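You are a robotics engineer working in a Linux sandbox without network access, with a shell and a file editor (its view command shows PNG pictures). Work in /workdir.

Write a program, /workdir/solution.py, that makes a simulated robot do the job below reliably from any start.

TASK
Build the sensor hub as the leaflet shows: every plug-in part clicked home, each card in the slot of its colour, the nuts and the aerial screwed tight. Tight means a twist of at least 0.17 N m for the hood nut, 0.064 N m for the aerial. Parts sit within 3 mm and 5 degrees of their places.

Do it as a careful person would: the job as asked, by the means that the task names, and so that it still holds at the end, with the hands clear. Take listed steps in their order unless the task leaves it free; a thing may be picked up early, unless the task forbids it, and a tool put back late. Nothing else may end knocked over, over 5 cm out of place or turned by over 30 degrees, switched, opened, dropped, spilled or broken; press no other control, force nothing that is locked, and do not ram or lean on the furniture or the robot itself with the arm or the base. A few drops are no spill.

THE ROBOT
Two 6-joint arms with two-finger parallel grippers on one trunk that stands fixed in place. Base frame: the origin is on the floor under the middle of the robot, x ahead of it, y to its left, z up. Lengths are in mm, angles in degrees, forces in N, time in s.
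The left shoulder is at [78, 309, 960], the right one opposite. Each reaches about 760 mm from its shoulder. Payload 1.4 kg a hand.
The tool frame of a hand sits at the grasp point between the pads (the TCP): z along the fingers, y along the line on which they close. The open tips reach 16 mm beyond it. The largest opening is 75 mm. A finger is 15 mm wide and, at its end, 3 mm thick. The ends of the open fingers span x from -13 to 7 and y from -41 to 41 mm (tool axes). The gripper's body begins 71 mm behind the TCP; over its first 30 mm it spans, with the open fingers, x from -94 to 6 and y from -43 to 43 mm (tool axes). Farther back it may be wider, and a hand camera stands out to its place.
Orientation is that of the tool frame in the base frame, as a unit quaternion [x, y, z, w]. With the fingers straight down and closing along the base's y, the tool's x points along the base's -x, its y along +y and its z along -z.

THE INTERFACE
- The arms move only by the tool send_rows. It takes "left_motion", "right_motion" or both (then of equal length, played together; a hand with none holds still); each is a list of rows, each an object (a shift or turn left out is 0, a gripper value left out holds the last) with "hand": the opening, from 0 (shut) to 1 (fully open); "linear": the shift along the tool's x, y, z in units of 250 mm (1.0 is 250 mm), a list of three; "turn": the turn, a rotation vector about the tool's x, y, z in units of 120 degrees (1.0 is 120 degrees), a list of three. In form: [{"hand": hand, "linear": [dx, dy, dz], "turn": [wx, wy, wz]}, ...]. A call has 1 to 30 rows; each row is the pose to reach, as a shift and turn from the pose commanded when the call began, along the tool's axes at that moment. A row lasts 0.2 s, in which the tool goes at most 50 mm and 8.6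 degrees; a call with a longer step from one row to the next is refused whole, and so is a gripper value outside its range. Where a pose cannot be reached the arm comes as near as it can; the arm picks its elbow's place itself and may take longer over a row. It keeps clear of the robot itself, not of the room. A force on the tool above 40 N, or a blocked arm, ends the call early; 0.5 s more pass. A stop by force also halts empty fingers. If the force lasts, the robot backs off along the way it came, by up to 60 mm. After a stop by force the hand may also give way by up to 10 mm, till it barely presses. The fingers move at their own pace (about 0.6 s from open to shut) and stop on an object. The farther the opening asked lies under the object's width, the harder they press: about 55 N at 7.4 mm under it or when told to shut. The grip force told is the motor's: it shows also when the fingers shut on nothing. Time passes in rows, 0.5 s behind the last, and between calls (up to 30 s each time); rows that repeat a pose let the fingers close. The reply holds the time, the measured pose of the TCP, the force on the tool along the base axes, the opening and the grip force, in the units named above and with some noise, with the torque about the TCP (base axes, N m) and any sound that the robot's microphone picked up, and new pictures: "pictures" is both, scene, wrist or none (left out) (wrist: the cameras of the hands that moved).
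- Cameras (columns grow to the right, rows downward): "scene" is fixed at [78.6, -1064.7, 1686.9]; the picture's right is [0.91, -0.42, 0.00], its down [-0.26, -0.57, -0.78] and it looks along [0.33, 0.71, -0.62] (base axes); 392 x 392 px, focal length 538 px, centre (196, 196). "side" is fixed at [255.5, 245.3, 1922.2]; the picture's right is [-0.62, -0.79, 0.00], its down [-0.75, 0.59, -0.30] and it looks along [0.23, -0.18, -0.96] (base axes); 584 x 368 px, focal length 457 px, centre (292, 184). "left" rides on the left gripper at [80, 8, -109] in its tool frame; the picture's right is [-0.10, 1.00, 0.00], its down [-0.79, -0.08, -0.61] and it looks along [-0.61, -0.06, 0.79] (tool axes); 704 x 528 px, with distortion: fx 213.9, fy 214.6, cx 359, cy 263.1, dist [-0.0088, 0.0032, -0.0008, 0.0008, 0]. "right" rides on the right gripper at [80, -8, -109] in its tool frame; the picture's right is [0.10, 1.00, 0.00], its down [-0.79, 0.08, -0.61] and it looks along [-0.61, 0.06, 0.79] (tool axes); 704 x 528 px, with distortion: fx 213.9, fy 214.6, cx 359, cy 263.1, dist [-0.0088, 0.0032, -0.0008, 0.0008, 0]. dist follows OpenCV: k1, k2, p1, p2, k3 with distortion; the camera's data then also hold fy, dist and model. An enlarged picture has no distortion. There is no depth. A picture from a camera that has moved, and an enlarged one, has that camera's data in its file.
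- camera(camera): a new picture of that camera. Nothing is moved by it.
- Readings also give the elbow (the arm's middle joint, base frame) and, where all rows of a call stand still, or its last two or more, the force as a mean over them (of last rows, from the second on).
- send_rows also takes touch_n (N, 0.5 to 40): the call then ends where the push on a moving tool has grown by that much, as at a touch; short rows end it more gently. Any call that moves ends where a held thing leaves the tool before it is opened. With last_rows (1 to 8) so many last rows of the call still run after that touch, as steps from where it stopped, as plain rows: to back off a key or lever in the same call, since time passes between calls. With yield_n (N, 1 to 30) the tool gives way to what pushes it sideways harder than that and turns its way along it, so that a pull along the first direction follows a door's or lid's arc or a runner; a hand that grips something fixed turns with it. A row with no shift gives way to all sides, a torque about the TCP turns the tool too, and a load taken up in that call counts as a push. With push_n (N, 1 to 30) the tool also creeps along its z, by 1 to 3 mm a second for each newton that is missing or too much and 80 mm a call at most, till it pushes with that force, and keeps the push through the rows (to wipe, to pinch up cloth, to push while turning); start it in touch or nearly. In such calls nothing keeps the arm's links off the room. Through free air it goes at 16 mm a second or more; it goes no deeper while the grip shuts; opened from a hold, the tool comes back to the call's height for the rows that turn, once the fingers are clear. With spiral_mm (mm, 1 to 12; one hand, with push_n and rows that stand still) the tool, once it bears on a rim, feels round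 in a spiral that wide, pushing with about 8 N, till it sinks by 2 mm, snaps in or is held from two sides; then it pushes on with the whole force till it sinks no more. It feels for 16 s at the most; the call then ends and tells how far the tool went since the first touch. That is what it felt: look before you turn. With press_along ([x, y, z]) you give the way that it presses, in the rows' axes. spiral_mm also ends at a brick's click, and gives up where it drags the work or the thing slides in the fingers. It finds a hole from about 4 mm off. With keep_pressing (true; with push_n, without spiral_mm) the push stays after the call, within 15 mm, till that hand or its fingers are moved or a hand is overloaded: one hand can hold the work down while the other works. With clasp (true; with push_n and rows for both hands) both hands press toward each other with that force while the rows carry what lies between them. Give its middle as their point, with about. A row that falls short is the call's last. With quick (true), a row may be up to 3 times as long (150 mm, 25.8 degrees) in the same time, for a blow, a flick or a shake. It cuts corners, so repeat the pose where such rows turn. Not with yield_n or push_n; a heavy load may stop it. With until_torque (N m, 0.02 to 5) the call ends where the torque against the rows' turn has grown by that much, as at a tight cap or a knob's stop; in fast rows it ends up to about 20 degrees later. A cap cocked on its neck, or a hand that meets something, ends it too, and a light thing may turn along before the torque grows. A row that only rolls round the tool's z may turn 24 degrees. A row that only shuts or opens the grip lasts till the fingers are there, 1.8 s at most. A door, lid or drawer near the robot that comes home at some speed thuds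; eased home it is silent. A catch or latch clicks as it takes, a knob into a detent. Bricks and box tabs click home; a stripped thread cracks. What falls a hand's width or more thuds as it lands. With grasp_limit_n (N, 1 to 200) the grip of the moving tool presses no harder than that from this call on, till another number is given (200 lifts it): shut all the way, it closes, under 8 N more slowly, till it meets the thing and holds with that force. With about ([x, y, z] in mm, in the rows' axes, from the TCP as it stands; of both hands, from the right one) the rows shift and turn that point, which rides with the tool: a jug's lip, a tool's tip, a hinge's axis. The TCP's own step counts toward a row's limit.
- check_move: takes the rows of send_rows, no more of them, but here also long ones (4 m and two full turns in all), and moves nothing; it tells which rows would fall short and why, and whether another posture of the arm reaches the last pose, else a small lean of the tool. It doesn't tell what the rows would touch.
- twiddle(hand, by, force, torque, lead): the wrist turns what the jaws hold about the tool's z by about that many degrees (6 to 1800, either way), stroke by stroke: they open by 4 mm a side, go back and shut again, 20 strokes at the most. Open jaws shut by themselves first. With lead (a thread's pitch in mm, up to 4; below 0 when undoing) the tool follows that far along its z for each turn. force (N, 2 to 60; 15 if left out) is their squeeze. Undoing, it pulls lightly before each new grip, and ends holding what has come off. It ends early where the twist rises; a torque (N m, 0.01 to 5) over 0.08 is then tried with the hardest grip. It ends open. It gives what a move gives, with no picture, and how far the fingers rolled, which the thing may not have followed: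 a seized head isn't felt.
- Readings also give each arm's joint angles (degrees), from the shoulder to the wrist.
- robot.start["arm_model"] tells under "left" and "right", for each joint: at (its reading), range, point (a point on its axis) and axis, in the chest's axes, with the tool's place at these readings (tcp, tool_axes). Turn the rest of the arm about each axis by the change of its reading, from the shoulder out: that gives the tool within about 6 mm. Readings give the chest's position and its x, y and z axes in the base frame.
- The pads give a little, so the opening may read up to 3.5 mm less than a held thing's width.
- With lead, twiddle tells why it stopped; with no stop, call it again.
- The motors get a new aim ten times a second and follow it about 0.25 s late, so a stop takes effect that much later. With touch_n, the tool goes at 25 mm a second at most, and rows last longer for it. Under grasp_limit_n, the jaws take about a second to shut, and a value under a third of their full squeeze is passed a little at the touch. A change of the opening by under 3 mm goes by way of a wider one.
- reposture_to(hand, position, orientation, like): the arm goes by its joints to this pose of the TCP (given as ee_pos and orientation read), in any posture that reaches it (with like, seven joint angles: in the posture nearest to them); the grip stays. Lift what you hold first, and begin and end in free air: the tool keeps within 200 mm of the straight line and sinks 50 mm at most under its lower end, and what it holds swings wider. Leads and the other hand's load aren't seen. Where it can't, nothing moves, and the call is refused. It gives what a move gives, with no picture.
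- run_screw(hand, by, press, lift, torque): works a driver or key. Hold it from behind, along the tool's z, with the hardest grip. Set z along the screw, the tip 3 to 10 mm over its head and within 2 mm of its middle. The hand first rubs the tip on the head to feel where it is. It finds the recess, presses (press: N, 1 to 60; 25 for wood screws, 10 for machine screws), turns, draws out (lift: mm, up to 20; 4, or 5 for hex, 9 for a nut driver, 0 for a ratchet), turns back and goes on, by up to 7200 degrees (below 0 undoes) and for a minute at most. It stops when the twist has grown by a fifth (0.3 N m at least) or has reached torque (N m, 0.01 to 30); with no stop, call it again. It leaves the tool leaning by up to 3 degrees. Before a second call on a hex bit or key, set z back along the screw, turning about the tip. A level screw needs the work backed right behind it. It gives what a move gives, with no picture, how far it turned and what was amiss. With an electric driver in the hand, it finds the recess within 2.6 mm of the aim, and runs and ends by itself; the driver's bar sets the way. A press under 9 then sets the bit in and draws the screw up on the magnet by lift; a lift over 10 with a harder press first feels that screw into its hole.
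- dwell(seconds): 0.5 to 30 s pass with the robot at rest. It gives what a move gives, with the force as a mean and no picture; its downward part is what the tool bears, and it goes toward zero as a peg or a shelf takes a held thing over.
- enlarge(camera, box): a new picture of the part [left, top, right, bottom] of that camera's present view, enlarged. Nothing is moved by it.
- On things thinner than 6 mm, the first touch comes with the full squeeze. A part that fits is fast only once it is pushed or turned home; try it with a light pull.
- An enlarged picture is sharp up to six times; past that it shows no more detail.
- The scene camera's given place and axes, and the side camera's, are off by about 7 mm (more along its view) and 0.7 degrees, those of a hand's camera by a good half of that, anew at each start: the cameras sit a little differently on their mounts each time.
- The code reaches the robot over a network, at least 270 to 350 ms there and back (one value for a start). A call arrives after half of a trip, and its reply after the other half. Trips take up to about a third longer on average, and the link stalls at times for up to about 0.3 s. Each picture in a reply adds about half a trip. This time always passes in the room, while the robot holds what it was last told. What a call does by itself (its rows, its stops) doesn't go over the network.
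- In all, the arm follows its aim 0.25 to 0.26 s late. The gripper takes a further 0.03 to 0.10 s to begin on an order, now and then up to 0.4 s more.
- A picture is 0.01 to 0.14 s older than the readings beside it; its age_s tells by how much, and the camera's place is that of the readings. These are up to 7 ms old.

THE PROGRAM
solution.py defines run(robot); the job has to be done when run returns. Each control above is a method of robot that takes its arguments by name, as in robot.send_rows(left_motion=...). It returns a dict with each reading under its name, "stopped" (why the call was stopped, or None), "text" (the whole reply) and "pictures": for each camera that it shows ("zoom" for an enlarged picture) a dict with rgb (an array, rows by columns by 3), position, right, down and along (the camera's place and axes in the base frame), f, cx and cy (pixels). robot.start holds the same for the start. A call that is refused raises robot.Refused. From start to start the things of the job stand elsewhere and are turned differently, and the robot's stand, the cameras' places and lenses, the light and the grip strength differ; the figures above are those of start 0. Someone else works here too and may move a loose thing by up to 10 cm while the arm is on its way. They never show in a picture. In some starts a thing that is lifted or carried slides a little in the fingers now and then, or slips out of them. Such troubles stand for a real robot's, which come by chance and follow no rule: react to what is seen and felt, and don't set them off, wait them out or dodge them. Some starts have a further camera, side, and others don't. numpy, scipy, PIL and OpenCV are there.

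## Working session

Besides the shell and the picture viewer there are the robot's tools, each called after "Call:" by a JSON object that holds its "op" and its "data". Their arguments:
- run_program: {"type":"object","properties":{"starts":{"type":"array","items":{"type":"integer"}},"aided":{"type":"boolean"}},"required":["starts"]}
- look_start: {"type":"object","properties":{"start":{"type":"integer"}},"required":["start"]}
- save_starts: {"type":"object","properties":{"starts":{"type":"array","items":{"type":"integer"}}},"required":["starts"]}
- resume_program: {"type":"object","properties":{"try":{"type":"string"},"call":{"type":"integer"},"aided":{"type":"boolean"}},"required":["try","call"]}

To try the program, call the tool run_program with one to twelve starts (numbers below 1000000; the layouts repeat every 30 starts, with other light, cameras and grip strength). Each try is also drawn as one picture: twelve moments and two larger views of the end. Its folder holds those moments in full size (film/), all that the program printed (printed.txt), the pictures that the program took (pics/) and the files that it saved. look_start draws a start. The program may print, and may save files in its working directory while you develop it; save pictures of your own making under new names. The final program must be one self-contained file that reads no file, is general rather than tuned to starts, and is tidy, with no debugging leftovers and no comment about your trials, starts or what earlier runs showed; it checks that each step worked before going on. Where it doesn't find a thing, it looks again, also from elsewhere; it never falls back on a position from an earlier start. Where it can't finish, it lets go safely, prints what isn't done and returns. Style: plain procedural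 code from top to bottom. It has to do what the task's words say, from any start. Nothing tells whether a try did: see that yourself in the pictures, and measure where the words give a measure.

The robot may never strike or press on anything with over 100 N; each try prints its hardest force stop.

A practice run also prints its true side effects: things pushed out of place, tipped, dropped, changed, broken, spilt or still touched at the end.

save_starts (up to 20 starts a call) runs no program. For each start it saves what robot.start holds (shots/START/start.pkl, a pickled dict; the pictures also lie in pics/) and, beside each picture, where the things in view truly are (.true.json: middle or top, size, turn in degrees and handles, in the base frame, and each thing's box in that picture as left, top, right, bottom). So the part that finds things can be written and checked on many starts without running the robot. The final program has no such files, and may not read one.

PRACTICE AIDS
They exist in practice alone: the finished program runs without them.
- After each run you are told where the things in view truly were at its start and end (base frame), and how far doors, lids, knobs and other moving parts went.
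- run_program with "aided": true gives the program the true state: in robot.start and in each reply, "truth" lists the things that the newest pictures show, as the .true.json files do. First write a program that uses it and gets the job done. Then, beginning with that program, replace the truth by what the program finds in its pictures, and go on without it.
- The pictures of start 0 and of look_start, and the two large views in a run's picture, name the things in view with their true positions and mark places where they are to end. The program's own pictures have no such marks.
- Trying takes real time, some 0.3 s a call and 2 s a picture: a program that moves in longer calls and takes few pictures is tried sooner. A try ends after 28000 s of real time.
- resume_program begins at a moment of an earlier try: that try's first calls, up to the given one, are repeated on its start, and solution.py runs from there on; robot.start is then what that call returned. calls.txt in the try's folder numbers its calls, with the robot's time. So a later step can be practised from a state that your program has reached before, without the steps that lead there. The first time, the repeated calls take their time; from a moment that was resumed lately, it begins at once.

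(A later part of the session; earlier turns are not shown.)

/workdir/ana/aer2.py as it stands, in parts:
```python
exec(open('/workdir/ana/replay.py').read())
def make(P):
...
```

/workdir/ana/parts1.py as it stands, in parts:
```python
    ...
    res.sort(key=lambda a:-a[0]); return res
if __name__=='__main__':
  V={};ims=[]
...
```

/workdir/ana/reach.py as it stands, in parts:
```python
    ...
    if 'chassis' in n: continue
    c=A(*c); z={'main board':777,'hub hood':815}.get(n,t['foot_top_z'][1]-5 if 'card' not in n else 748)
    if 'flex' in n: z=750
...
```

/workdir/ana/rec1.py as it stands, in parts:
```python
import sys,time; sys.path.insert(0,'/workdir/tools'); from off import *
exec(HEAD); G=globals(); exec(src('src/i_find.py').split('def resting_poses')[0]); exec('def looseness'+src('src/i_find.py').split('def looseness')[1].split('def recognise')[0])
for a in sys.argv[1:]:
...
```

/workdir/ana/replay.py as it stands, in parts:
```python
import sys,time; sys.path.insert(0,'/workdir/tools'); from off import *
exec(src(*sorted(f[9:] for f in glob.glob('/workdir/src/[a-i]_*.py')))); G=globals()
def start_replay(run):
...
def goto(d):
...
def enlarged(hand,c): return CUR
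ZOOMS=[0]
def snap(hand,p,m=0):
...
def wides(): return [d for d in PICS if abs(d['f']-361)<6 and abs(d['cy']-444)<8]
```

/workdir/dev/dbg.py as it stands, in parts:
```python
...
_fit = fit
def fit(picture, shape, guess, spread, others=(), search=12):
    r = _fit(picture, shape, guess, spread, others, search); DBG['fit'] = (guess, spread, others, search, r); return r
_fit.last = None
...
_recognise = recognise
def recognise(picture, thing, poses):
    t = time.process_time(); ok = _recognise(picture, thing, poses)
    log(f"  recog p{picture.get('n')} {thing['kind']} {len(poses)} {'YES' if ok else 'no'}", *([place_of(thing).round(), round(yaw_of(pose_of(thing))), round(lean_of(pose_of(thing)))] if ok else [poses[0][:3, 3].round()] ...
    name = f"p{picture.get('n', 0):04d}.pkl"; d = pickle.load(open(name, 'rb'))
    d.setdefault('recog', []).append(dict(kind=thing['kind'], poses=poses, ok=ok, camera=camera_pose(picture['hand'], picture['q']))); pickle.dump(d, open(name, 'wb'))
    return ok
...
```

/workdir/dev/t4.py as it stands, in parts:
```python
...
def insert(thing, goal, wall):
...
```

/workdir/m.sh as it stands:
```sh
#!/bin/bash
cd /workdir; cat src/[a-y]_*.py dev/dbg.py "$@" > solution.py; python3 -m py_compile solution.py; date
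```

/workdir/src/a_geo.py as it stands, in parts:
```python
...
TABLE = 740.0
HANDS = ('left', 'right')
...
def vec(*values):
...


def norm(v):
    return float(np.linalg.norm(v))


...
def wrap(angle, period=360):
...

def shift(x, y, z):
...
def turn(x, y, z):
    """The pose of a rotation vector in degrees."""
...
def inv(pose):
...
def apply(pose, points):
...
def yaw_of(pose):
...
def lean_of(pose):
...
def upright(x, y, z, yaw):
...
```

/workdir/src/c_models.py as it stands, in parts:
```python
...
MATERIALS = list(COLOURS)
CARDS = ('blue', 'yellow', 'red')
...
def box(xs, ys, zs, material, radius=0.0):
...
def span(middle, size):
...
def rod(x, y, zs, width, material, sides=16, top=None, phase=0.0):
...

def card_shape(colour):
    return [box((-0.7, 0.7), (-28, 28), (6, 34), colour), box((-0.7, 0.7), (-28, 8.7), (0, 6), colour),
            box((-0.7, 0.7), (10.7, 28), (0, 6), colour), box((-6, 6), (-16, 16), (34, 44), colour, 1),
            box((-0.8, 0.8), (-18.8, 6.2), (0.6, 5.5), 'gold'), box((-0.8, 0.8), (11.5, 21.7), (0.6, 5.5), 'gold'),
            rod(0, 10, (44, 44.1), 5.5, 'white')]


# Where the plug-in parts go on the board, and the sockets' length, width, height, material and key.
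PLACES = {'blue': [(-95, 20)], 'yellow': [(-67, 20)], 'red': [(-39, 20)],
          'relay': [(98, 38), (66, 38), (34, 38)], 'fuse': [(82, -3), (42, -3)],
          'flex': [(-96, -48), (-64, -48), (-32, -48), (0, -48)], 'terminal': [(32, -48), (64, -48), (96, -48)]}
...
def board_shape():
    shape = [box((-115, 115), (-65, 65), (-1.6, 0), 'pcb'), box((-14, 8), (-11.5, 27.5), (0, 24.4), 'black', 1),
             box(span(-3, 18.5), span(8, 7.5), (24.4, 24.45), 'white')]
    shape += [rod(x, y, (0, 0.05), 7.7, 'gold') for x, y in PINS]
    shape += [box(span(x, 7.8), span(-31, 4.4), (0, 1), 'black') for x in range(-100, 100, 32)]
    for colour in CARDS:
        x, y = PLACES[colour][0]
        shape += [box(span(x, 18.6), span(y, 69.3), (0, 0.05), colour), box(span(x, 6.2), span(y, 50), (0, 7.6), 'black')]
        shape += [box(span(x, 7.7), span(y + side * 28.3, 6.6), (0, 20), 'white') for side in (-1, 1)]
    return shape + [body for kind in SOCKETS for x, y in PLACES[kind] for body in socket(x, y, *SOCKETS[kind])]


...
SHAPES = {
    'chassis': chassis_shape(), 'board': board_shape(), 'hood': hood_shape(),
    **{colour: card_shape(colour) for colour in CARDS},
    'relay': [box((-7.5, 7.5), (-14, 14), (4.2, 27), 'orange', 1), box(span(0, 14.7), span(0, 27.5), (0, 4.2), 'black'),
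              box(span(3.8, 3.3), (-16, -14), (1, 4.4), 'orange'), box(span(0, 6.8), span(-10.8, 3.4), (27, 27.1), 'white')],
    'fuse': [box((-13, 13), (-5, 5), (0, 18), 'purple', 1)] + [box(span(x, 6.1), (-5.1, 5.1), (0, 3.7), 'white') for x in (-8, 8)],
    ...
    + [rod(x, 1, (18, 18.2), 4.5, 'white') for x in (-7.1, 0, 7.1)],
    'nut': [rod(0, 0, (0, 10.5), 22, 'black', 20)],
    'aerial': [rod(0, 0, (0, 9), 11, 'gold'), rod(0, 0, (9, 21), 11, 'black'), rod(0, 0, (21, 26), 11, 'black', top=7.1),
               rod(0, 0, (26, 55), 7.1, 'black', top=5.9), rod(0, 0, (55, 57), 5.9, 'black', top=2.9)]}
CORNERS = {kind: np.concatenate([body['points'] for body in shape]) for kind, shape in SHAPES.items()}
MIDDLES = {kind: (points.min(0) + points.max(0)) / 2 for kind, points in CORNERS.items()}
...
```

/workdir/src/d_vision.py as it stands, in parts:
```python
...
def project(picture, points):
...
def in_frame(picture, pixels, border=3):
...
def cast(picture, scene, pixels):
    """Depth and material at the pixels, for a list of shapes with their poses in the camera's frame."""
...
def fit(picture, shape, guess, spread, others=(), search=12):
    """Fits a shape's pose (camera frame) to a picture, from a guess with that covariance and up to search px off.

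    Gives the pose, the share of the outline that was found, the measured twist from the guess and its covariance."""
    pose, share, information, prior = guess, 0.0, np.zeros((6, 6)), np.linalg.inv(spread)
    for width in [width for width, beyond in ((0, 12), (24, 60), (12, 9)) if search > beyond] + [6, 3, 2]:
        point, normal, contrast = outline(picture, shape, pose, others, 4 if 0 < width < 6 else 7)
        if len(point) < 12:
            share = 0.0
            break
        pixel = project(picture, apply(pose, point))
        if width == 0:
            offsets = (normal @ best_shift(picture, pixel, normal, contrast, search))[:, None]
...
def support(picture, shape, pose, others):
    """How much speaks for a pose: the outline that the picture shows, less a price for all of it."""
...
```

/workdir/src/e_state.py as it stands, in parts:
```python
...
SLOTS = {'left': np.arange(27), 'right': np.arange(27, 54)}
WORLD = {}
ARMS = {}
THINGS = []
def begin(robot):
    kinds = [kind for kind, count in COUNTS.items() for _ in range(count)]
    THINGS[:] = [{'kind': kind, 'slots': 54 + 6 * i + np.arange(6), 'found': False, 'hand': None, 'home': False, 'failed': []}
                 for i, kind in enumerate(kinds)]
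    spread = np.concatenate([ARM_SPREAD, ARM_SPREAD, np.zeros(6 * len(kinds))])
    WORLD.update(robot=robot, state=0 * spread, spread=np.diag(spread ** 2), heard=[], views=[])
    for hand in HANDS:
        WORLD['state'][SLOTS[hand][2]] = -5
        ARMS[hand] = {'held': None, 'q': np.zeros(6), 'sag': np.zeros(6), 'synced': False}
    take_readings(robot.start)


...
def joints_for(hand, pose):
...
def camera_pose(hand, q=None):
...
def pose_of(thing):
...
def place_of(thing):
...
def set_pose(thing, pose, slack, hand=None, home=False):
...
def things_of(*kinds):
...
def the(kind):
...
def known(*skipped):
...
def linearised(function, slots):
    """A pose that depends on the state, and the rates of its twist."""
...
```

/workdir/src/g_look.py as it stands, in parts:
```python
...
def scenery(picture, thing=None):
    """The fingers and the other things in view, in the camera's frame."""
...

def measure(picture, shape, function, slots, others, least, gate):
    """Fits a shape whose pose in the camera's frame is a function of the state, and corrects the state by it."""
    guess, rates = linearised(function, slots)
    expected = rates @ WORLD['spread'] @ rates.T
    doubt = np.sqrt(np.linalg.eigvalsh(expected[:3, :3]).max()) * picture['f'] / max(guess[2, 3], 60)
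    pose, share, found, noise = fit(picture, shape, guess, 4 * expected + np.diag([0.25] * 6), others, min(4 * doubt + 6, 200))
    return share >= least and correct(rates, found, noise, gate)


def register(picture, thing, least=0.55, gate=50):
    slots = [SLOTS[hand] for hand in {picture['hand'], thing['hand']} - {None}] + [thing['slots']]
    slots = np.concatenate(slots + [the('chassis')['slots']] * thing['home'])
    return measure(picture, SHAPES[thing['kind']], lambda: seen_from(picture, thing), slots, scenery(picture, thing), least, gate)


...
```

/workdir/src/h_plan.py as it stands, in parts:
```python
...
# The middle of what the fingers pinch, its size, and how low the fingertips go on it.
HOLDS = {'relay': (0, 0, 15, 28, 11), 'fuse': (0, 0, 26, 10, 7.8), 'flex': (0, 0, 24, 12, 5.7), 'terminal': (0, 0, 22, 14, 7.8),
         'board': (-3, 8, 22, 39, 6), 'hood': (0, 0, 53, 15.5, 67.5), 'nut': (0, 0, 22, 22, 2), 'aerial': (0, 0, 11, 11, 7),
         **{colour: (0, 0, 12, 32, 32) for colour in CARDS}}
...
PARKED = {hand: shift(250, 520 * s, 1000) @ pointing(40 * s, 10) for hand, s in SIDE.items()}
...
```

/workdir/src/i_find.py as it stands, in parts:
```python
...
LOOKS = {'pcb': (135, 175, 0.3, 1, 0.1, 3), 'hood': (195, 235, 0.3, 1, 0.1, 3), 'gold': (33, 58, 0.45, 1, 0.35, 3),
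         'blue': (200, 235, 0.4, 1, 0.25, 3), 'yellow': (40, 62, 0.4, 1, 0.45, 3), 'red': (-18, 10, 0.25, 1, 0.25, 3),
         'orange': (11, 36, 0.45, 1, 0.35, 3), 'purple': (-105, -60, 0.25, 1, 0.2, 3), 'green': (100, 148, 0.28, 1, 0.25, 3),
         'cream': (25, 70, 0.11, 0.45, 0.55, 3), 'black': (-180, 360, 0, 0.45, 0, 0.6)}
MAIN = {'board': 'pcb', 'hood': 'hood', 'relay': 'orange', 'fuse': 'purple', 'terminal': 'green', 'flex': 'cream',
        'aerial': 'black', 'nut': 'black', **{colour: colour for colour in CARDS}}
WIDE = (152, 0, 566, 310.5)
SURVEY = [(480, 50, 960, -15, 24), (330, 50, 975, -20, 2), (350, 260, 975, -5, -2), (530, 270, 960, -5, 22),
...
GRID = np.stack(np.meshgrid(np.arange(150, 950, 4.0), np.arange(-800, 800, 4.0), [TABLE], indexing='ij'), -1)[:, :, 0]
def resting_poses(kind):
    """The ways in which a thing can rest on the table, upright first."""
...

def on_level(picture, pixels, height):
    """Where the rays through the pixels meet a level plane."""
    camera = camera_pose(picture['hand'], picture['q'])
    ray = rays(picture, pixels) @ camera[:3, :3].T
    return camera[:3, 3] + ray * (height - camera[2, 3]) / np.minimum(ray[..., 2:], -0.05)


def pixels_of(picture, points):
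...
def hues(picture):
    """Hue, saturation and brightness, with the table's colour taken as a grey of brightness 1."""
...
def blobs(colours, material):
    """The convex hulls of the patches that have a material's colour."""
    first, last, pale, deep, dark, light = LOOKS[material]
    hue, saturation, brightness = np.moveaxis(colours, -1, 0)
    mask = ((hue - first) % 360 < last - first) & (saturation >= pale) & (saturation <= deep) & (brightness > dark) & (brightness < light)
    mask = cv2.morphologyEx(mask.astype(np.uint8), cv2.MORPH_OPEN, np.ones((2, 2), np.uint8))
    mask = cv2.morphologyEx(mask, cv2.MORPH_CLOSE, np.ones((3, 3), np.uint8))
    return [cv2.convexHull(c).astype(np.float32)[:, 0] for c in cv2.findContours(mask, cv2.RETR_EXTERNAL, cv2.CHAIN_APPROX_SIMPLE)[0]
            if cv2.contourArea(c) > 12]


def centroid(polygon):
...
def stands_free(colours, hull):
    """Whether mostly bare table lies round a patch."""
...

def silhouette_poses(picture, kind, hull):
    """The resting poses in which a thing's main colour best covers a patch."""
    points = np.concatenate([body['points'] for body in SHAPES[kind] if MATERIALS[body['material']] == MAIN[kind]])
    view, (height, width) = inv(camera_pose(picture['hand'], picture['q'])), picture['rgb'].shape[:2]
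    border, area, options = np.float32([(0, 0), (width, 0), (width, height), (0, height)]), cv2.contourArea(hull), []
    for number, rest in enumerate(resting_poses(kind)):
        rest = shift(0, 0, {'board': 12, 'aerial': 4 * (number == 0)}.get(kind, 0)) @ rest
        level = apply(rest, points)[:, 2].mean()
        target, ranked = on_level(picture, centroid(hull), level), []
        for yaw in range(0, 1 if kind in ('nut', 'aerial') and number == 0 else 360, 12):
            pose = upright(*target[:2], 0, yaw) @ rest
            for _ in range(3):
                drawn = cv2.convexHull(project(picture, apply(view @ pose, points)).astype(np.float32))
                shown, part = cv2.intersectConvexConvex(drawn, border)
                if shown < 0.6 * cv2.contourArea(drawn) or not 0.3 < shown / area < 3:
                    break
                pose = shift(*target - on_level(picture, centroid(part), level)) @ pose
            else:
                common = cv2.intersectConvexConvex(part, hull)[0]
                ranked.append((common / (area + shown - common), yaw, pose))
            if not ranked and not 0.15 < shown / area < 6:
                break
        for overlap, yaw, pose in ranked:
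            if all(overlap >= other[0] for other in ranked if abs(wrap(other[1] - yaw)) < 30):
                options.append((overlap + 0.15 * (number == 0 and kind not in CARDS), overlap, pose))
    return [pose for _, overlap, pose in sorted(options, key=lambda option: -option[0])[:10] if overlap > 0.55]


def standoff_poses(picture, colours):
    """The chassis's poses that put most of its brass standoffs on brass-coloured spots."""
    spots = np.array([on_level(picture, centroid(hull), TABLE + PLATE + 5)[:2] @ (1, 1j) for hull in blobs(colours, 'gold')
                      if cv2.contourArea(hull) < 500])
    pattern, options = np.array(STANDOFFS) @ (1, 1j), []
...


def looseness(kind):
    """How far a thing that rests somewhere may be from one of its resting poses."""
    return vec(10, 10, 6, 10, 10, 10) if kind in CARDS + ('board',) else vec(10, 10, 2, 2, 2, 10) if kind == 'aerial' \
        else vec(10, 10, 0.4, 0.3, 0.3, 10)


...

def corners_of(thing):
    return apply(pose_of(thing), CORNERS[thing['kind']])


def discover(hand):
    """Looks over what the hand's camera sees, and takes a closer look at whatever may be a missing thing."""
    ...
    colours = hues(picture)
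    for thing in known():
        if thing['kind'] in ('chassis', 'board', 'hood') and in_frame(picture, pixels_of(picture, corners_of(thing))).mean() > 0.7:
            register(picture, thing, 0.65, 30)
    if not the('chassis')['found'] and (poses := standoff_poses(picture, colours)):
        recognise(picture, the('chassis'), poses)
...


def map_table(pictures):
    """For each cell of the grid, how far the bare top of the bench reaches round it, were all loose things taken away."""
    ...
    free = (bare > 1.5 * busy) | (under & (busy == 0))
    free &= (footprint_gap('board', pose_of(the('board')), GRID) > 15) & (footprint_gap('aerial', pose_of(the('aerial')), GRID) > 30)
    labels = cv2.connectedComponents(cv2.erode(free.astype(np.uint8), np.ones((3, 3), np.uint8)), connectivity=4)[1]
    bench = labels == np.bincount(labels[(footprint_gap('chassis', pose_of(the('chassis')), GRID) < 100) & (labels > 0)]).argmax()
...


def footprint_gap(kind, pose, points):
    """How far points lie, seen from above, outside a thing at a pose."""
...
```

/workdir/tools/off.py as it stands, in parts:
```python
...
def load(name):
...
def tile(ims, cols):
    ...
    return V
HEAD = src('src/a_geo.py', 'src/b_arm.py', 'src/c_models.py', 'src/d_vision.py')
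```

View /workdir/v/a.png

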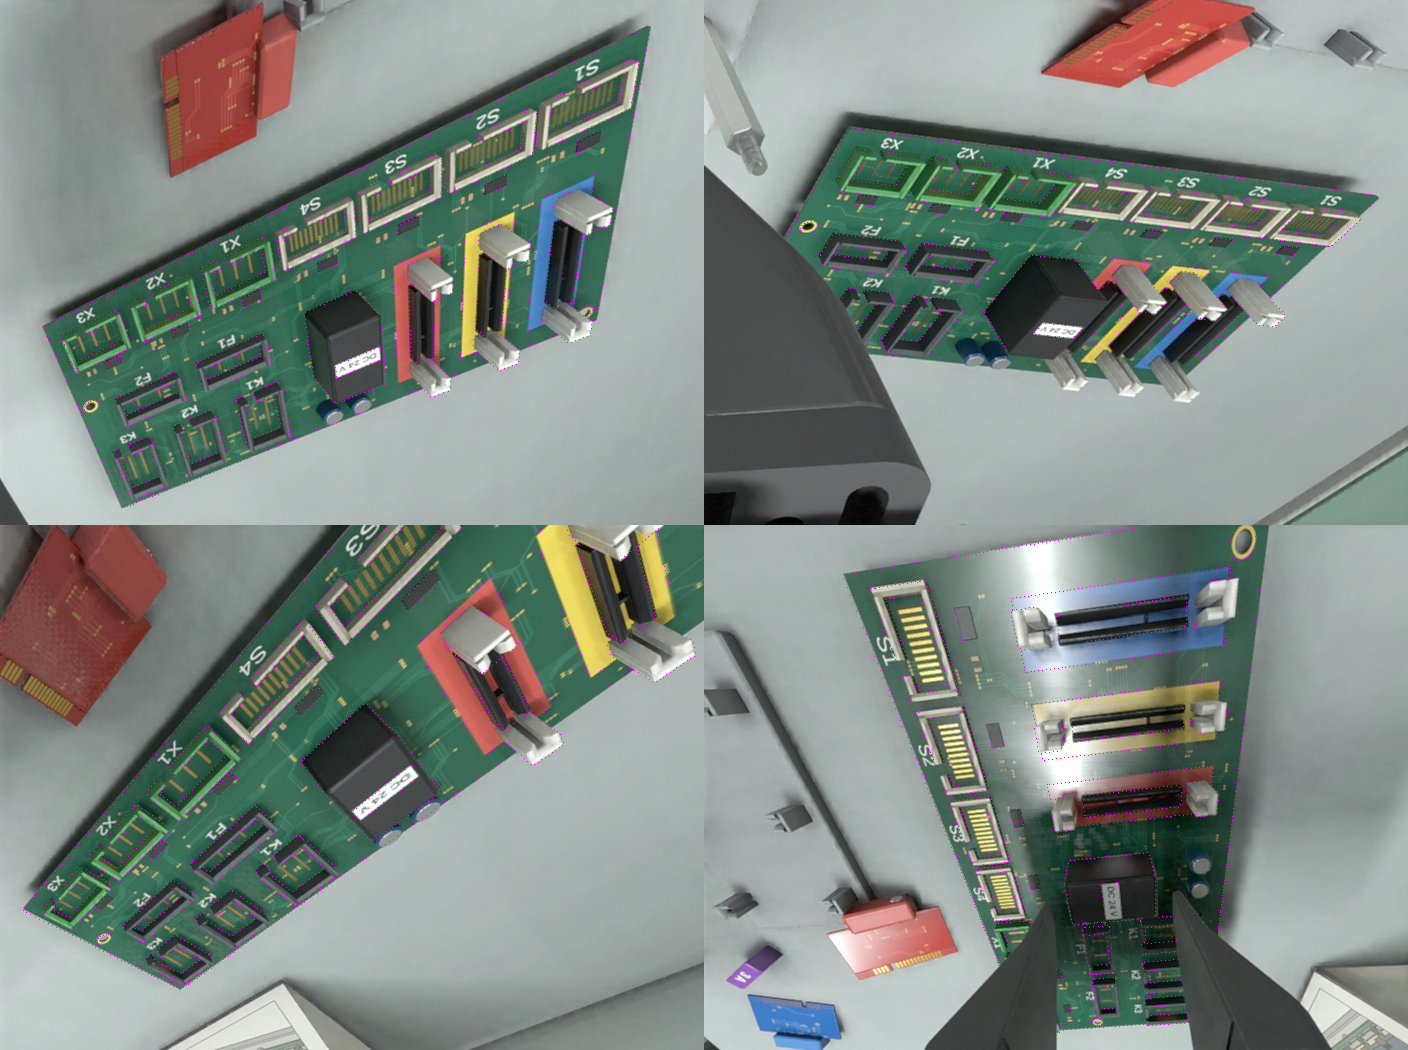

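```bash
cd /workdir && export OMP_NUM_THREADS=1 OPENBLAS_NUM_THREADS=1; cat > /tmp/e.py <<'E'
import sys; sys.path.insert(0,'/workdir/tools'); from ed import *
f='src/c_models.py'
cut(f,"def card_shape","\n\n# Where the plug","""def card_shape(colour):
    return [box((-0.7, 0.7), (-28, 28), (5, 34), colour), box((-0.7, 0.7), (-28, 6.7), (0, 5), colour),
            box((-0.7, 0.7), (9.3, 28), (0, 5), colour), box((-6, 6), (-16, 16), (34, 44), colour, 1),
            box((0.7, 1.7), (-11, -1), (14.5, 24.5), 'black'), box((0.7, 1.7), (5, 15), (16.5, 21.5), 'black'),
            rod(0, -10, (44, 44.1), 5.5, 'white')]
""")
sub(f,"box(span(x, 6.2), span(y, 50), (0, 7.6), 'black')","box(span(x, 6.7), span(y, 40.4), (0, 7.4), 'black')")
sub(f,"box(span(x, 7.7), span(y + side * 28.3, 6.6), (0, 20), 'white')","box(span(x, 7.9), span(y + side * 28.2, 7.3), (0, 20), 'white')")
cut(f,"    'nut': [rod","CORNERS =","""    'nut': [rod(0, 0, (0, 11.5), 24, 'black', 20)],
    'aerial': [rod(0, 0, (0, 13.4), 15.2, 'gold'), rod(0, 0, (13.4, 28), 15.3, 'black'), rod(0, 0, (28, 34.5), 15.3, 'black', top=9.8),
               rod(0, 0, (34.5, 74), 9.8, 'black', top=8), rod(0, 0, (74, 76), 8, 'black', top=5)]}
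""")
sub('src/h_plan.py',"'nut': (0, 0, 22, 22, 2), 'aerial': (0, 0, 11, 11, 7)","'nut': (0, 0, 24, 24, 2), 'aerial': (0, 0, 15, 15, 7)")
f='src/d_vision.py'
sub(f,"def fit(picture, shape, guess, spread, others=(), search=12):","def fit(picture, shape, guess, spread, others=(), search=12, start=None):")
sub(f,"pose, share, information, prior = guess, 0.0,","pose, share, information, prior = guess if start is None else start, 0.0,")
f='src/g_look.py'
sub(f,"others, least, gate):","others, least, gate, start=None):")
sub(f,"    pose, share, found, noise = fit(picture, shape, guess, 4 * expected + np.diag([0.25] * 6), others, min(4 * doubt + 6, 200))",
"    search = min(4 * doubt + 6, 200) if start is None else 6\n    pose, share, found, noise = fit(picture, shape, guess, 4 * expected + np.diag([0.25] * 6), others, search, start)")
sub(f,"least=0.55, gate=50):","least=0.55, gate=50, start=None):")
sub(f,"scenery(picture, thing), least, gate)","scenery(picture, thing), least, gate, start)")
sub('dev/dbg.py',"def fit(picture, shape, guess, spread, others=(), search=12):\n    r = _fit(picture, shape, guess, spread, others, search)","def fit(picture, shape, guess, spread, others=(), search=12, start=None):\n    r = _fit(picture, shape, guess, spread, others, search, start)")
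f='src/i_find.py'
sub(f,"'yellow': (40, 62, 0.4, 1, 0.45, 3)","'yellow': (40, 62, 0.27, 1, 0.45, 3)")
cut(f,"def recognise","def corners_of",'''def best_match(picture, thing, poses):
    """Fits a thing to a picture from each of the poses. Gives the best fit's score, its pose as seen, and where it began."""
    kind, others, fits = thing['kind'], scenery(picture, thing), [(0, None, None)]
    camera, rates = linearised(lambda: camera_pose(picture['hand'], picture['q']), SLOTS[picture['hand']])
    doubt = np.sqrt(np.diag(rates @ WORLD['spread'] @ rates.T))
    slack = np.hypot(looseness(kind), vec(0, 0, 3 + doubt[:3].max(), *[1.5 + doubt[3:].max()] * 2, 0))
    for pose in poses:
        axes, guess = np.kron(np.eye(2), pose[:3, :3]), inv(camera) @ pose
        search = (20 if kind in BIG else 8) * picture['f'] / guess[2, 3]
        seen, share, _, _ = fit(picture, SHAPES[kind], guess, axes.T @ np.diag(slack ** 2) @ axes, others, search)
        fits.append((support(picture, SHAPES[kind], seen, others) * (share > 0.6), seen, pose))
    return max(fits, key=lambda option: option[0])


def recognise(picture, thing, poses):
    """Adopts the best of the fits from these poses, if it is a good one. A plug or nut is tried standing first."""
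    kind = thing['kind']
    standing = [pose for pose in poses if lean_of(pose) < 1 or kind in CARDS]
    score, seen, rest = best_match(picture, thing, standing)
    if score < 12 and len(standing) < len(poses):
        lying = best_match(picture, thing, [pose for pose in poses if lean_of(pose) >= 1])
        score, seen, rest = lying if lying[0] > 1.5 * max(score, 10) else (score, seen, rest)
    if score < 8:
        return False
    if thing['found']:
        return register(picture, thing, 0.6, 40, seen)
    pose = camera_pose(picture['hand'], picture['q']) @ seen
    if kind not in CARDS + ('board',):
        middle = apply(rest, MIDDLES[kind])
        place = on_level(picture, pixels_of(picture, apply(pose, MIDDLES[kind])), middle[2])
        pose = upright(*place, yaw_of(pose @ inv(rest))) @ shift(*-middle) @ rest
    if any(norm(apply(pose, MIDDLES[kind]) - place_of(other)) < 20 for other in things_of(kind) if other['found']):
        return False
    set_pose(thing, pose, looseness(kind) * (3, 3, 1, 1, 1, 1))
    thing['found'] = register(picture, thing, 0.6, 30, seen)
    return thing['found']


''')
cut(f,"def discover","def map_table",'''def big_poses(picture, colours, kind):
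    if kind == 'chassis':
        return standoff_poses(picture, colours)
    hulls = sorted(blobs(colours, MAIN[kind]), key=cv2.contourArea)[-2:]
    return slot_poses(picture, colours) * (kind == 'board') + [pose for hull in hulls for pose in silhouette_poses(picture, kind, hull)[:4]]


def discover(hand):
    """Looks over what the hand's camera sees, and takes a closer look at whatever may be a missing thing."""
    picture = enlarged(hand, WIDE)
    colours = hues(picture)
    for thing in sorted(things_of(*BIG), key=lambda thing: not thing['found']):
        if not thing['found'] or (in_frame(picture, pixels_of(picture, corners_of(thing))).mean() > 0.7
                                  and not register(picture, thing, 0.65, 30) and not thing['hand']):
            recognise(picture, thing, big_poses(picture, colours, thing['kind']))
    for kind in [kind for kind in MAIN if kind not in BIG]:
        for hull in blobs(colours, MAIN[kind]):
            missing = [thing for thing in things_of(kind) if not thing['found']]
            place = on_level(picture, centroid(hull), TABLE + (6 if kind in CARDS + ('flex',) else MIDDLES[kind][2]))
            if (missing and place[0] < WORLD['back'] and in_frame(picture, hull).all() and stands_free(colours, hull)
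                    and all(norm((place_of(other) - place)[:2]) > 14 for other in known() if other['kind'] not in BIG)
                    and np.isinf(cast(picture, scenery(picture), centroid(hull)[None])[0][0])
                    and (poses := silhouette_poses(picture, kind, hull))
                    and not recognise(snap(hand, apply(poses[0], CORNERS[kind]), 15), missing[0], poses)):
                WORLD['suspects'].append((kind, place))
    if the('chassis')['found']:
        WORLD['back'] = min(WORLD['back'], place_of(the('chassis'))[0] + 240 if WORLD['back'] > 999 else 999)
    return picture


''')
sub(f,"def looseness",'''def slot_poses(picture, colours):
    """The board's poses that put its blue, yellow and red slots on a row of patches of these colours."""
    spots = [[on_level(picture, centroid(hull), TABLE + 14)[:2] @ (1, 1j) for hull in blobs(colours, colour)
              if cv2.contourArea(hull) > 200] for colour in CARDS]
    rows = [(abs(abs(red - blue) - 56) + abs(blue + red - 2 * yellow), (blue + yellow + red) / 3, red - blue)
            for blue, yellow, red in itertools.product(*spots)]
    return [upright(middle.real, middle.imag, TABLE + 12, np.degrees(np.angle(way)) + extra) @ inv(shift(*PLACES['yellow'][0], 0))
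            for miss, middle, way in sorted(rows, key=lambda row: row[0])[:1] if miss < 25 for extra in (0, -8, 8)]


def looseness''')
sub(f,"WIDE = (","BIG = ('chassis', 'board', 'hood')\nWIDE = (")
sub('src/e_state.py',"heard=[], views=[])","heard=[], suspects=[], back=1000)")
E
python3 /tmp/e.py; cat > ana/find2.py <<'E'
exec(open('/workdir/ana/replay.py').read())
NAMES={'hub chassis':'chassis','main board':'board','hub hood':'hood','fuse carrier':'fuse','flex connector':'flex','terminal plug':'terminal','relay':'relay',**{c+' sensor card':c for c in CARDS}}
def truth(st):
    T={}
    for f in glob.glob(f'/workdir/shots/{st%30}/pics/*.true.json'):
        d=json.load(open(f))
        for x in (d if isinstance(d,list) else d['things']):
            if x['name'] in NAMES: T[(NAMES[x['name']],*x['centre'])]=x
    return T
def judge(st):
    T=truth(st); s=''
    for t in known():
        c=[(norm(vec(*k[1:])-place_of(t)),x) for k,x in T.items() if k[0]==t['kind']]
        if not c: s+=f" ({t['kind']} {place_of(t).round().astype(int)} {lean_of(pose_of(t)):.0f})" if t['kind']!='nut' or lean_of(pose_of(t))>3 else ''; continue
        d,x=min(c,key=lambda c:c[0]); P=pose_of(t)
        ys=[np.degrees(np.arctan2(P[1,0],P[0,0])),np.degrees(np.arctan2(-P[0,1],P[1,1])),yaw_of(P)]
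        e=min([wrap(y-x['yaw'],180 if t['kind']=='fuse' else 360) for y in ys],key=abs)
        if d>14 or abs(lean_of(P)-x['tilt'])>8 or (abs(e)>8): s+=f" [{t['kind']} {place_of(t).round().astype(int)} d{d:.0f} yaw{e:.0f} lean {lean_of(P):.0f}/{x['tilt']}]"
    print(st,'missing',[t['kind'] for t in THINGS if not t['found']],s)
if __name__=='__main__':
  for run in sys.argv[1:]:
    run=run.replace('_','_start'); start_replay(run); t0=time.time(); ZOOMS[0]=0
    for d in wides(): goto(d); discover(d['hand'])
    print(f'{time.time()-t0:.0f}s zooms {ZOOMS[0]}',end=' '); judge(int(run.split('start')[1]))
    pickle.dump(({k:v for k,v in WORLD.items() if k!='robot'},ARMS,THINGS,0),open(f'/workdir/runs/{run}/ck_replay.pkl','wb'))
E
(python3 ana/find2.py 018_30 018_31 018_32 018_33 018_34 > /tmp/o1 2>&1 &  python3 ana/find2.py 018_35 018_36 018_37 018_38 018_39 > /tmp/o2 2>&1; wait); cat /tmp/o1 /tmp/o2
```

```text
44s zooms 24 30 missing ['flex']  [chassis [566  38 790] d15 yaw0 lean 0/0] [blue [408 243 746] d15 yaw-1 lean 80/81] [yellow [384 393 745] d15 yaw0 lean 80/81] [relay [688 119 754] d14 yaw1 lean 0/0] [relay [494 221 754] d14 yaw-1 lean 0/0] [relay [387 165 754] d15 yaw-0 lean 0/0] [fuse [ 398 -120  749] d15 yaw0 lean 0/0] [fuse [ 373 -161  749] d15 yaw1 lean 0/0] [flex [ 434 -459  759] d16 yaw2 lean 0/0] [flex [386  68 759] d14 yaw-1 lean 0/0] [terminal [ 493 -253  749] d367 yaw98 lean 0/0] [terminal [440 -91 749] d205 yaw-31 lean 0/0] [terminal [453 110 749] d14 yaw1 lean 0/0] (aerial [ 522 -372  781] 0)
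36s zooms 22 31 missing ['yellow']  [chassis [480  99 790] d14 yaw-0 lean 0/0] [red [407 340 746] d14 yaw0 lean 82/81] [relay [321 -79 754] d16 yaw-1 lean 0/0] [relay [273 131 754] d14 yaw-0 lean 0/0] [fuse [306  84 749] d14 yaw-1 lean 0/0] [flex [ 547 -401  759] d15 yaw1 lean 0/0] [flex [ 359 -255  759] d17 yaw1 lean 0/0] [flex [ 277 -229  759] d19 yaw1 lean 0/0] [terminal [ 285 -183  749] d366 yaw-68 lean 0/0] [terminal [271 -47 749] d242 yaw-166 lean 0/0] (aerial [ 361 -329  782] 1)
38s zooms 26 32 missing []  [blue [497 535 734] d21 yaw-1 lean 69/72] [terminal [ 525 -128  749] d162 yaw-169 lean 0/0] [terminal [467 -74 749] d128 yaw77 lean 0/0] (aerial [ 504 -360  780] 2)
34s zooms 33 33 missing ['blue']  [hood [ 633 -424  780] d12 yaw180 lean 0/0] [red [459 337 754] d12 yaw25 lean 91/90] [fuse [663 127 749] d16 yaw0 lean 0/0] [flex [ 550 -210  759] d17 yaw-2 lean 0/0] [terminal [ 439 -189  749] d305 yaw-8 lean 0/0] [terminal [ 374 -488  749] d597 yaw169 lean 0/0] (aerial [ 445 -361  780] 0)
25s zooms 20 34 missing []  [terminal [ 435 -406  749] d374 yaw165 lean 0/0] [terminal [ 322 -251  749] d336 yaw-14 lean 0/0] (aerial [ 308 -321  780] 0)
33s zooms 20 35 missing []  [blue [425 398 748] d12 yaw39 lean 96/94] [terminal [ 392 -114  749] d71 yaw-108 lean 0/0] [terminal [ 393 -393  749] d215 yaw-132 lean 0/0] (aerial [ 379 -312  781] 1)
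40s zooms 24 36 missing []  [board [538 446 765] d15 yaw1 lean 1/0] [blue [690 379 741] d15 yaw0 lean 80/81] [yellow [348 381 745] d21 yaw-1 lean 130/131] [terminal [395  13 749] d226 yaw-71 lean 0/0] [terminal [ 418 -149  749] d389 yaw178 lean 0/0] (aerial [ 410 -247  780] 1)
28s zooms 23 37 missing []  [terminal [ 314 -238  749] d238 yaw27 lean 0/0] [terminal [ 260 -106  749] d139 yaw150 lean 0/0] (aerial [ 363 -350  779] 2)
34s zooms 26 38 missing []  [terminal [ 501 -248  749] d261 yaw89 lean 0/0] [terminal [ 297 -336  749] d227 yaw10 lean 0/0] (aerial [ 389 -335  781] 1)
20s zooms 21 39 missing []  [terminal [ 748 -122  749] d272 yaw60 lean 0/0] [terminal [ 474 -318  749] d272 yaw-32 lean 0/0] (aerial [ 470 -128  781] 1)
```

```bash
cd /workdir && export OMP_NUM_THREADS=1 OPENBLAS_NUM_THREADS=1; cat > ana/why.py <<'E'
__name__='x'; exec(open('/workdir/ana/find2.py').read())
ims=[]
for a in sys.argv[1:]:
    run,kind=a.split(':')[:2]; run=run.replace('_','_start'); start_replay(run); st=int(run.split('start')[1])
    w,_,t,_=pickle.load(open(f'/workdir/runs/{run}/ck_replay.pkl','rb')); WORLD.update(w); THINGS[:]=t
    ps=[vec(*k[1:]) for k in truth(st) if k[0]==kind and all(norm(vec(*k[1:])-place_of(o))>30 for o in things_of(kind) if o['found'])] if a.count(':')<2 else [vec(*map(float,a.split(':')[2].split(',')))]
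    for p in ps[:1]:
      print(a,p)
      for d in wides():
        goto(d); u=pixels_of(d,p)
        if not in_frame(d,u,10): continue
        col=hues(d); im=d['rgb'].copy(); s=''
        for hull in blobs(col,MAIN[kind]):
            if norm(centroid(hull)-u)<45 and cv2.contourArea(hull)>60:
                cv2.polylines(im,[hull.astype('i4')],True,(255,0,255)); P=silhouette_poses(d,kind,hull)
                s+=f' free {stands_free(col,hull)} n {len(P)}'
                if P:
                    z=snap(d['hand'],apply(P[0],CORNERS[kind])); th=[t for t in things_of(kind) if not t['found']][0]; r=best_match(z,th,P); s+=f" f{z['f']:.0f} score {r[0]:.0f}"
        print('  ',d['n'],s); c=u.astype(int); im=cv2.resize(np.pad(im,((70,70),(70,70),(0,0)))[c[1]:c[1]+140,c[0]:c[0]+140],None,fx=2,fy=2); cv2.putText(im,f"{st}:{d['n']}",(3,14),0,.45,(255,255,0),1); ims.append(im)
out('a',tile(ims,5))
E
python3 ana/why.py 018_31:yellow 018_33:blue 018_30:flex
```

```text
018_31:yellow [288. 519. 748.]
   42  free False n 0
018_33:blue [483. 274. 755.]
   18  free True n 10 f1275 score 0
   31  free True n 0 free False n 0
   38  free True n 10 f1080 score 0
   44  free False n 10 f361 score 21
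   49  free True n 4 f1273 score 0
   63  free True n 10 f1275 score 0
018_30:flex [ 756. -259.  759.]
   5 
   48 
   54 
   61  free True n 0
   65 
```

View /workdir/v/a.png

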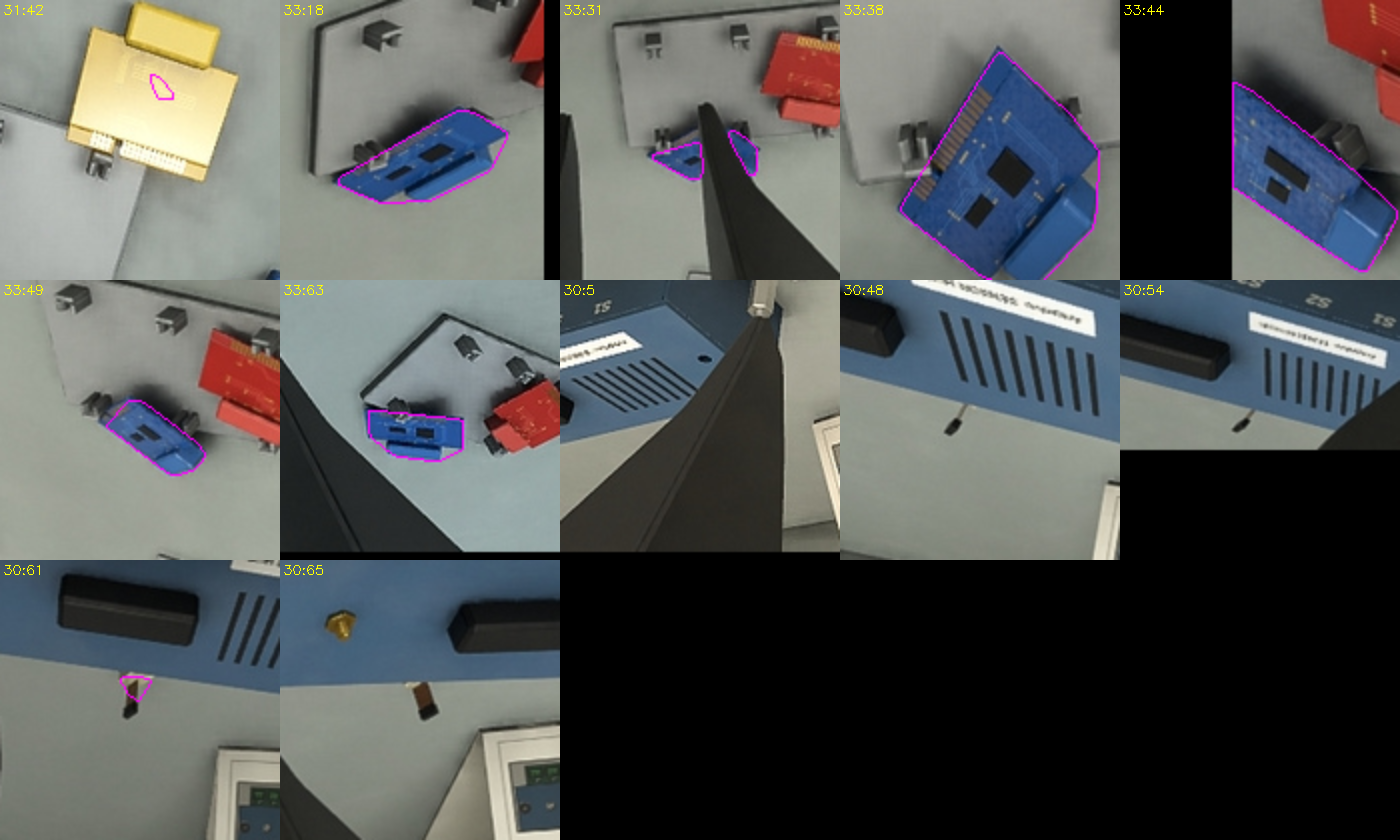

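```bash
cd /workdir && export OMP_NUM_THREADS=1 OPENBLAS_NUM_THREADS=1; cat > /tmp/e.py <<'E'
import sys; sys.path.insert(0,'/workdir/tools'); from ed import *
f='src/i_find.py'
sub(f,"'yellow': (40, 62, 0.27, 1, 0.45, 3)","'yellow': (33, 62, 0.27, 1, 0.45, 3)")
cut(f,"def silhouette_poses","def standoff_poses",'''def covering(picture, view, points, pose, hull):
    """Shifts a pose on its level till its points' outline lies on a patch. Gives how well they overlap, and the pose."""
    height, width = picture['rgb'].shape[:2]
    border, area = np.float32([(0, 0), (width, 0), (width, height), (0, height)]), cv2.contourArea(hull)
    middle = apply(pose, points.mean(0))
    target = on_level(picture, centroid(hull), middle[2], view)
    pose = shift(*target - middle) @ pose
    for _ in range(3):
        drawn = cv2.convexHull(project(picture, apply(view @ pose, points)).astype(np.float32))
        shown, part = cv2.intersectConvexConvex(drawn, border)
        if shown < 0.6 * cv2.contourArea(drawn) or not 0.3 < shown / area < 3:
            return -1 * (not 0.15 < shown / area < 6), pose
        pose = shift(*target - on_level(picture, centroid(part), middle[2], view)) @ pose
    common = cv2.intersectConvexConvex(part, hull)[0]
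    return common / (area + shown - common), pose


def silhouette_poses(picture, kind, hull):
    """The resting poses in which a thing's main colour best covers a patch."""
    points = np.concatenate([body['points'] for body in SHAPES[kind] if MATERIALS[body['material']] == MAIN[kind]])
    view, options = inv(camera_pose(picture['hand'], picture['q'])), []
    for number, rest in enumerate(resting_poses(kind)):
        rest = shift(0, 0, {'board': 12, 'aerial': 3 * (number == 0)}.get(kind, 0)) @ rest
        if covering(picture, view, points, rest, hull)[0] >= 0:
            yaws = range(0, 1 if kind in ('nut', 'aerial') and number == 0 else 360, 12)
            ranked = [covering(picture, view, points, turn(0, 0, yaw) @ rest, hull) for yaw in yaws]
            peaks = maximum_filter1d([overlap for overlap, _ in ranked], 5, mode='wrap')
            options += [(overlap + 0.15 * (number == 0 and kind not in CARDS), overlap, pose)
                        for (overlap, pose), peak in zip(ranked, peaks) if overlap == peak > 0.55]
    options = [option[1:] for option in sorted(options, key=lambda option: -option[0])[:12]]
    if kind in CARDS:
        for step in (12, 12, 8, 8, 4, 4):
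            tips = [shift(*MIDDLES[kind]) @ turn(*step * way) @ shift(*-MIDDLES[kind]) for way in np.vstack([np.eye(3), -np.eye(3)])]
            options = [max([(overlap + 0.01, pose)] + [covering(picture, view, points, pose @ tip, hull) for tip in tips],
                           key=lambda option: option[0]) for overlap, pose in options]
    return [pose for _, pose in options]


''')
cut(f,"def on_level","    ray = rays",'''def on_level(picture, pixels, height, view=None):
    """Where the rays through the pixels meet a level plane."""
    camera = camera_pose(picture['hand'], picture['q']) if view is None else inv(view)
''')
sub(f,"options = [max([(overlap + 0.01, pose)] + [covering(picture, view, points, pose @ tip, hull) for tip in tips],\n                           key=lambda option: option[0]) for overlap, pose in options]",
"options = [max([option] + [covering(picture, view, points, option[1] @ tip, hull) for tip in tips], key=first) for option in options]")
sub('src/a_geo.py',"def norm(v):","def first(items):\n    return items[0]\n\n\ndef norm(v):")
for g in ('src/i_find.py','src/h_plan.py'):
    s=open('/workdir/'+g).read().replace('key=lambda option: option[0]','key=first').replace('key=lambda row: row[0]','key=first'); open('/workdir/'+g,'w').write(s)
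sub(f,"first, last, pale, deep, dark, light = LOOKS[material]","low, high, pale, deep, dark, light = LOOKS[material]")
sub(f,"(hue - first) % 360 < last - first","(hue - low) % 360 < high - low")
E
python3 /tmp/e.py; sed -i 's/if d>14 or/if (d>24 and t["kind"]!="terminal") or d<24 and (/; s/or (abs(e)>8): s+=/or (abs(e)>8)): s+=/' ana/find2.py; grep -n "d>24" ana/find2.py | cut -c1-200
(python3 ana/find2.py 018_30 018_31 018_32 018_33 018_34 > /tmp/o1 2>&1 &  python3 ana/find2.py 018_35 018_36 018_37 018_38 018_39 > /tmp/o2 2>&1; wait); cat /tmp/o1 /tmp/o2
```

```text
18:        if (d>24 and t["kind"]!="terminal") or d<24 and ( abs(lean_of(P)-x['tilt'])>8 or (abs(e)>8)): s+=f" [{t['kind']} {place_of(t).round().astype(int)} d{d:.0f} yaw{e:.0f} lean {lean_of(P):.0f}/
20s zooms 24 30 missing ['flex']  [blue [407 241 746] d17 yaw-0 lean 72/81] (aerial [ 522 -372  781] 0)
21s zooms 22 31 missing ['yellow']  (aerial [ 361 -329  782] 1)
22s zooms 26 32 missing []  (aerial [ 504 -360  779] 2)
21s zooms 31 33 missing []  [hood [ 633 -424  780] d12 yaw180 lean 0/0] [red [458 338 755] d12 yaw25 lean 91/90] (aerial [ 446 -361  779] 1)
23s zooms 20 34 missing []  [blue [363 166 746] d4 yaw-0 lean 68/81] (aerial [ 307 -320  780] 1)
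16s zooms 20 35 missing []  [blue [425 398 748] d12 yaw40 lean 96/94] (aerial [ 379 -316  779] 1)
20s zooms 24 36 missing []  [blue [703 386 726] d26 yaw1 lean 75/81] (aerial [ 411 -249  779] 1)
16s zooms 23 37 missing []  (aerial [ 363 -350  779] 1)
22s zooms 26 38 missing []  [blue [444 319 747] d9 yaw-4 lean 108/94] [flex [ 607 -310  759] d8 yaw-8 lean 0/0] (aerial [ 389 -336  780] 1)
15s zooms 21 39 missing []  (aerial [ 471 -129  780] 1)
```

```bash
cd /workdir && export OMP_NUM_THREADS=1 OPENBLAS_NUM_THREADS=1; cat > /tmp/e.py <<'E'
import sys; sys.path.insert(0,'/workdir/tools'); from ed import *
f='src/i_find.py'
cut(f,"    if kind not in CARDS + ('board',):\n        middle","    if any(norm(apply",'''    middle = apply(pose, MIDDLES[kind])
    if kind not in CARDS + ('board',):
        pose = upright(*middle, yaw_of(pose @ inv(rest))) @ shift(*-apply(rest, MIDDLES[kind])) @ rest
    level = middle[2] + TABLE + RAISED.get(kind, 0) - apply(pose, CORNERS[kind])[:, 2].min()
    pose = shift(*on_level(picture, pixels_of(picture, middle), level) - middle) @ pose
''')
sub(f,"WIDE = (","RAISED = {'board': 5, 'aerial': 3}\nWIDE = (")
sub(f,"shift(0, 0, {'board': 12, 'aerial': 3 * (number == 0)}.get(kind, 0)) @ rest","shift(0, 0, RAISED.get(kind, 0)) @ rest")
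sub(f,"vec(10, 10, 6, 10, 10, 10) if kind in CARDS","vec(10, 10, 4, 10, 10, 10) if kind in CARDS")
E
python3 /tmp/e.py; python3 - <<'E'
__name__='x'; exec(open('/workdir/ana/find2.py').read())
run='018_start31'; start_replay(run); w,_,t,_=pickle.load(open(f'/workdir/runs/{run}/ck_replay.pkl','rb')); WORLD.update(w); THINGS[:]=t
for d in wides():
    goto(d); u=pixels_of(d,vec(288-14,519,748)); print(d['n'],u.round())
    if d['n']==42:
        col=hues(d); print(col[int(u[1]),int(u[0])-20:int(u[0])+30:10], d['rgb'][int(u[1]),int(u[0])])
        for h in blobs(col,'yellow'): print(centroid(h),cv2.contourArea(h),stands_free(col,h),in_frame(d,h).all(),len(silhouette_poses(d,'yellow',h)))
E
```

```text
5 [ 127533. -136981.]
14 [1243. -330.]
30 [716.  91.]
36 [  69612. -124318.]
38 [  717. -1414.]
42 [417. 168.]
[[38.04  0.3   1.85]
 [37.25  0.29  1.86]
 [38.36  0.29  1.86]
 [39.84  0.28  1.87]
 [38.39  0.31  1.86]] [245 230 171]
[303.78 460.74] 612.5 False True 6
[ 78.93 414.47] 71.0 True True 0
[ 38.82 308.52] 137.5 True True 0
[439.13 206.85] 103.0 True True 0
[395.73 194.75] 74.0 False True 0
[416.59 159.76] 4490.5 True True 12
48 [1232.  248.]
52 [785. 479.]
57 [1144.  361.]
60 [2561. -135.]
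63 [ 351690. -114468.]
65 [2545. -290.]
```

```bash
cd /workdir && export OMP_NUM_THREADS=1 OPENBLAS_NUM_THREADS=1; cat > /tmp/e.py <<'E'
import sys; sys.path.insert(0,'/workdir/tools'); from ed import *
f='src/i_find.py'
cut(f,"    free &= (footprint_gap('board'","    labels =","""    for thing in known():
        if thing['kind'] in RAISED:
            free &= footprint_gap(thing['kind'], pose_of(thing), GRID) > (15 if thing['kind'] == 'board' else 30)
""")
E
python3 /tmp/e.py; cat > ana/maps.py <<'E'
__name__='x'; exec(open('/workdir/ana/find2.py').read())
ims=[]
for run in sys.argv[1:]:
    run=run.replace('_','_start'); start_replay(run); w,a,t,_=pickle.load(open(f'/workdir/runs/{run}/ck_replay.pkl','rb')); WORLD.update(w); THINGS[:]=t
    for h in HANDS: ARMS[h].update(q=joints_for(h,PARKED[h]),width=75)
    map_table(wides()); pickle.dump(({k:v for k,v in WORLD.items() if k!='robot'},ARMS,THINGS,0),open(f'/workdir/runs/{run}/ck_replay.pkl','wb'))
    im=np.repeat(np.clip(WORLD['room']*4+(WORLD['room']>0)*80,0,255).astype('u1')[...,None],3,2)
    for t in known(): cv2.polylines(im,[cv2.convexHull(((corners_of(t)[:,:2]-GRID[0,0,:2])/4)[:,::-1].astype('i4'))],True,(255,0,0))
    im=cv2.resize(im[::-1,::-1][20:],None,fx=1.25,fy=1.25); cv2.putText(im,run,(3,14),0,.45,(255,255,0),1); ims.append(im)
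out('a',tile(ims,3))
E
(python3 ana/find2.py 018_30 018_31 018_32 018_33 018_34 > /tmp/o1 2>&1 &  python3 ana/find2.py 018_35 018_36 018_37 018_38 018_39 > /tmp/o2 2>&1; wait); cat /tmp/o1 /tmp/o2; python3 ana/maps.py 018_3{0..9}
```

```text
32s zooms 24 30 missing ['flex']  (aerial [ 521 -371  780] 0)
33s zooms 22 31 missing ['yellow']  (aerial [ 361 -329  781] 1)
36s zooms 26 32 missing []  (aerial [ 503 -359  779] 1)
35s zooms 30 33 missing []  [hood [ 634 -423  780] d13 yaw180 lean 0/0] [red [459 339 749] d14 yaw24 lean 91/90] (aerial [ 446 -360  779] 0)
27s zooms 22 34 missing []  [blue [363 164 746] d5 yaw-0 lean 68/81] (aerial [ 308 -322  779] 1)
23s zooms 19 35 missing []  [blue [423 397 746] d14 yaw41 lean 96/94] (aerial [ 379 -312  780] 1)
32s zooms 22 36 missing []  [fuse [318 -19 753] d12 yaw-1 lean 90/0] (aerial [ 409 -246  778] 1)
26s zooms 23 37 missing []  (aerial [ 363 -351  778] 2)
37s zooms 27 38 missing []  [blue [441 319 748] d12 yaw-3 lean 108/94] (aerial [ 389 -337  779] 0)
24s zooms 21 39 missing []  (aerial [ 470 -130  780] 1)
```

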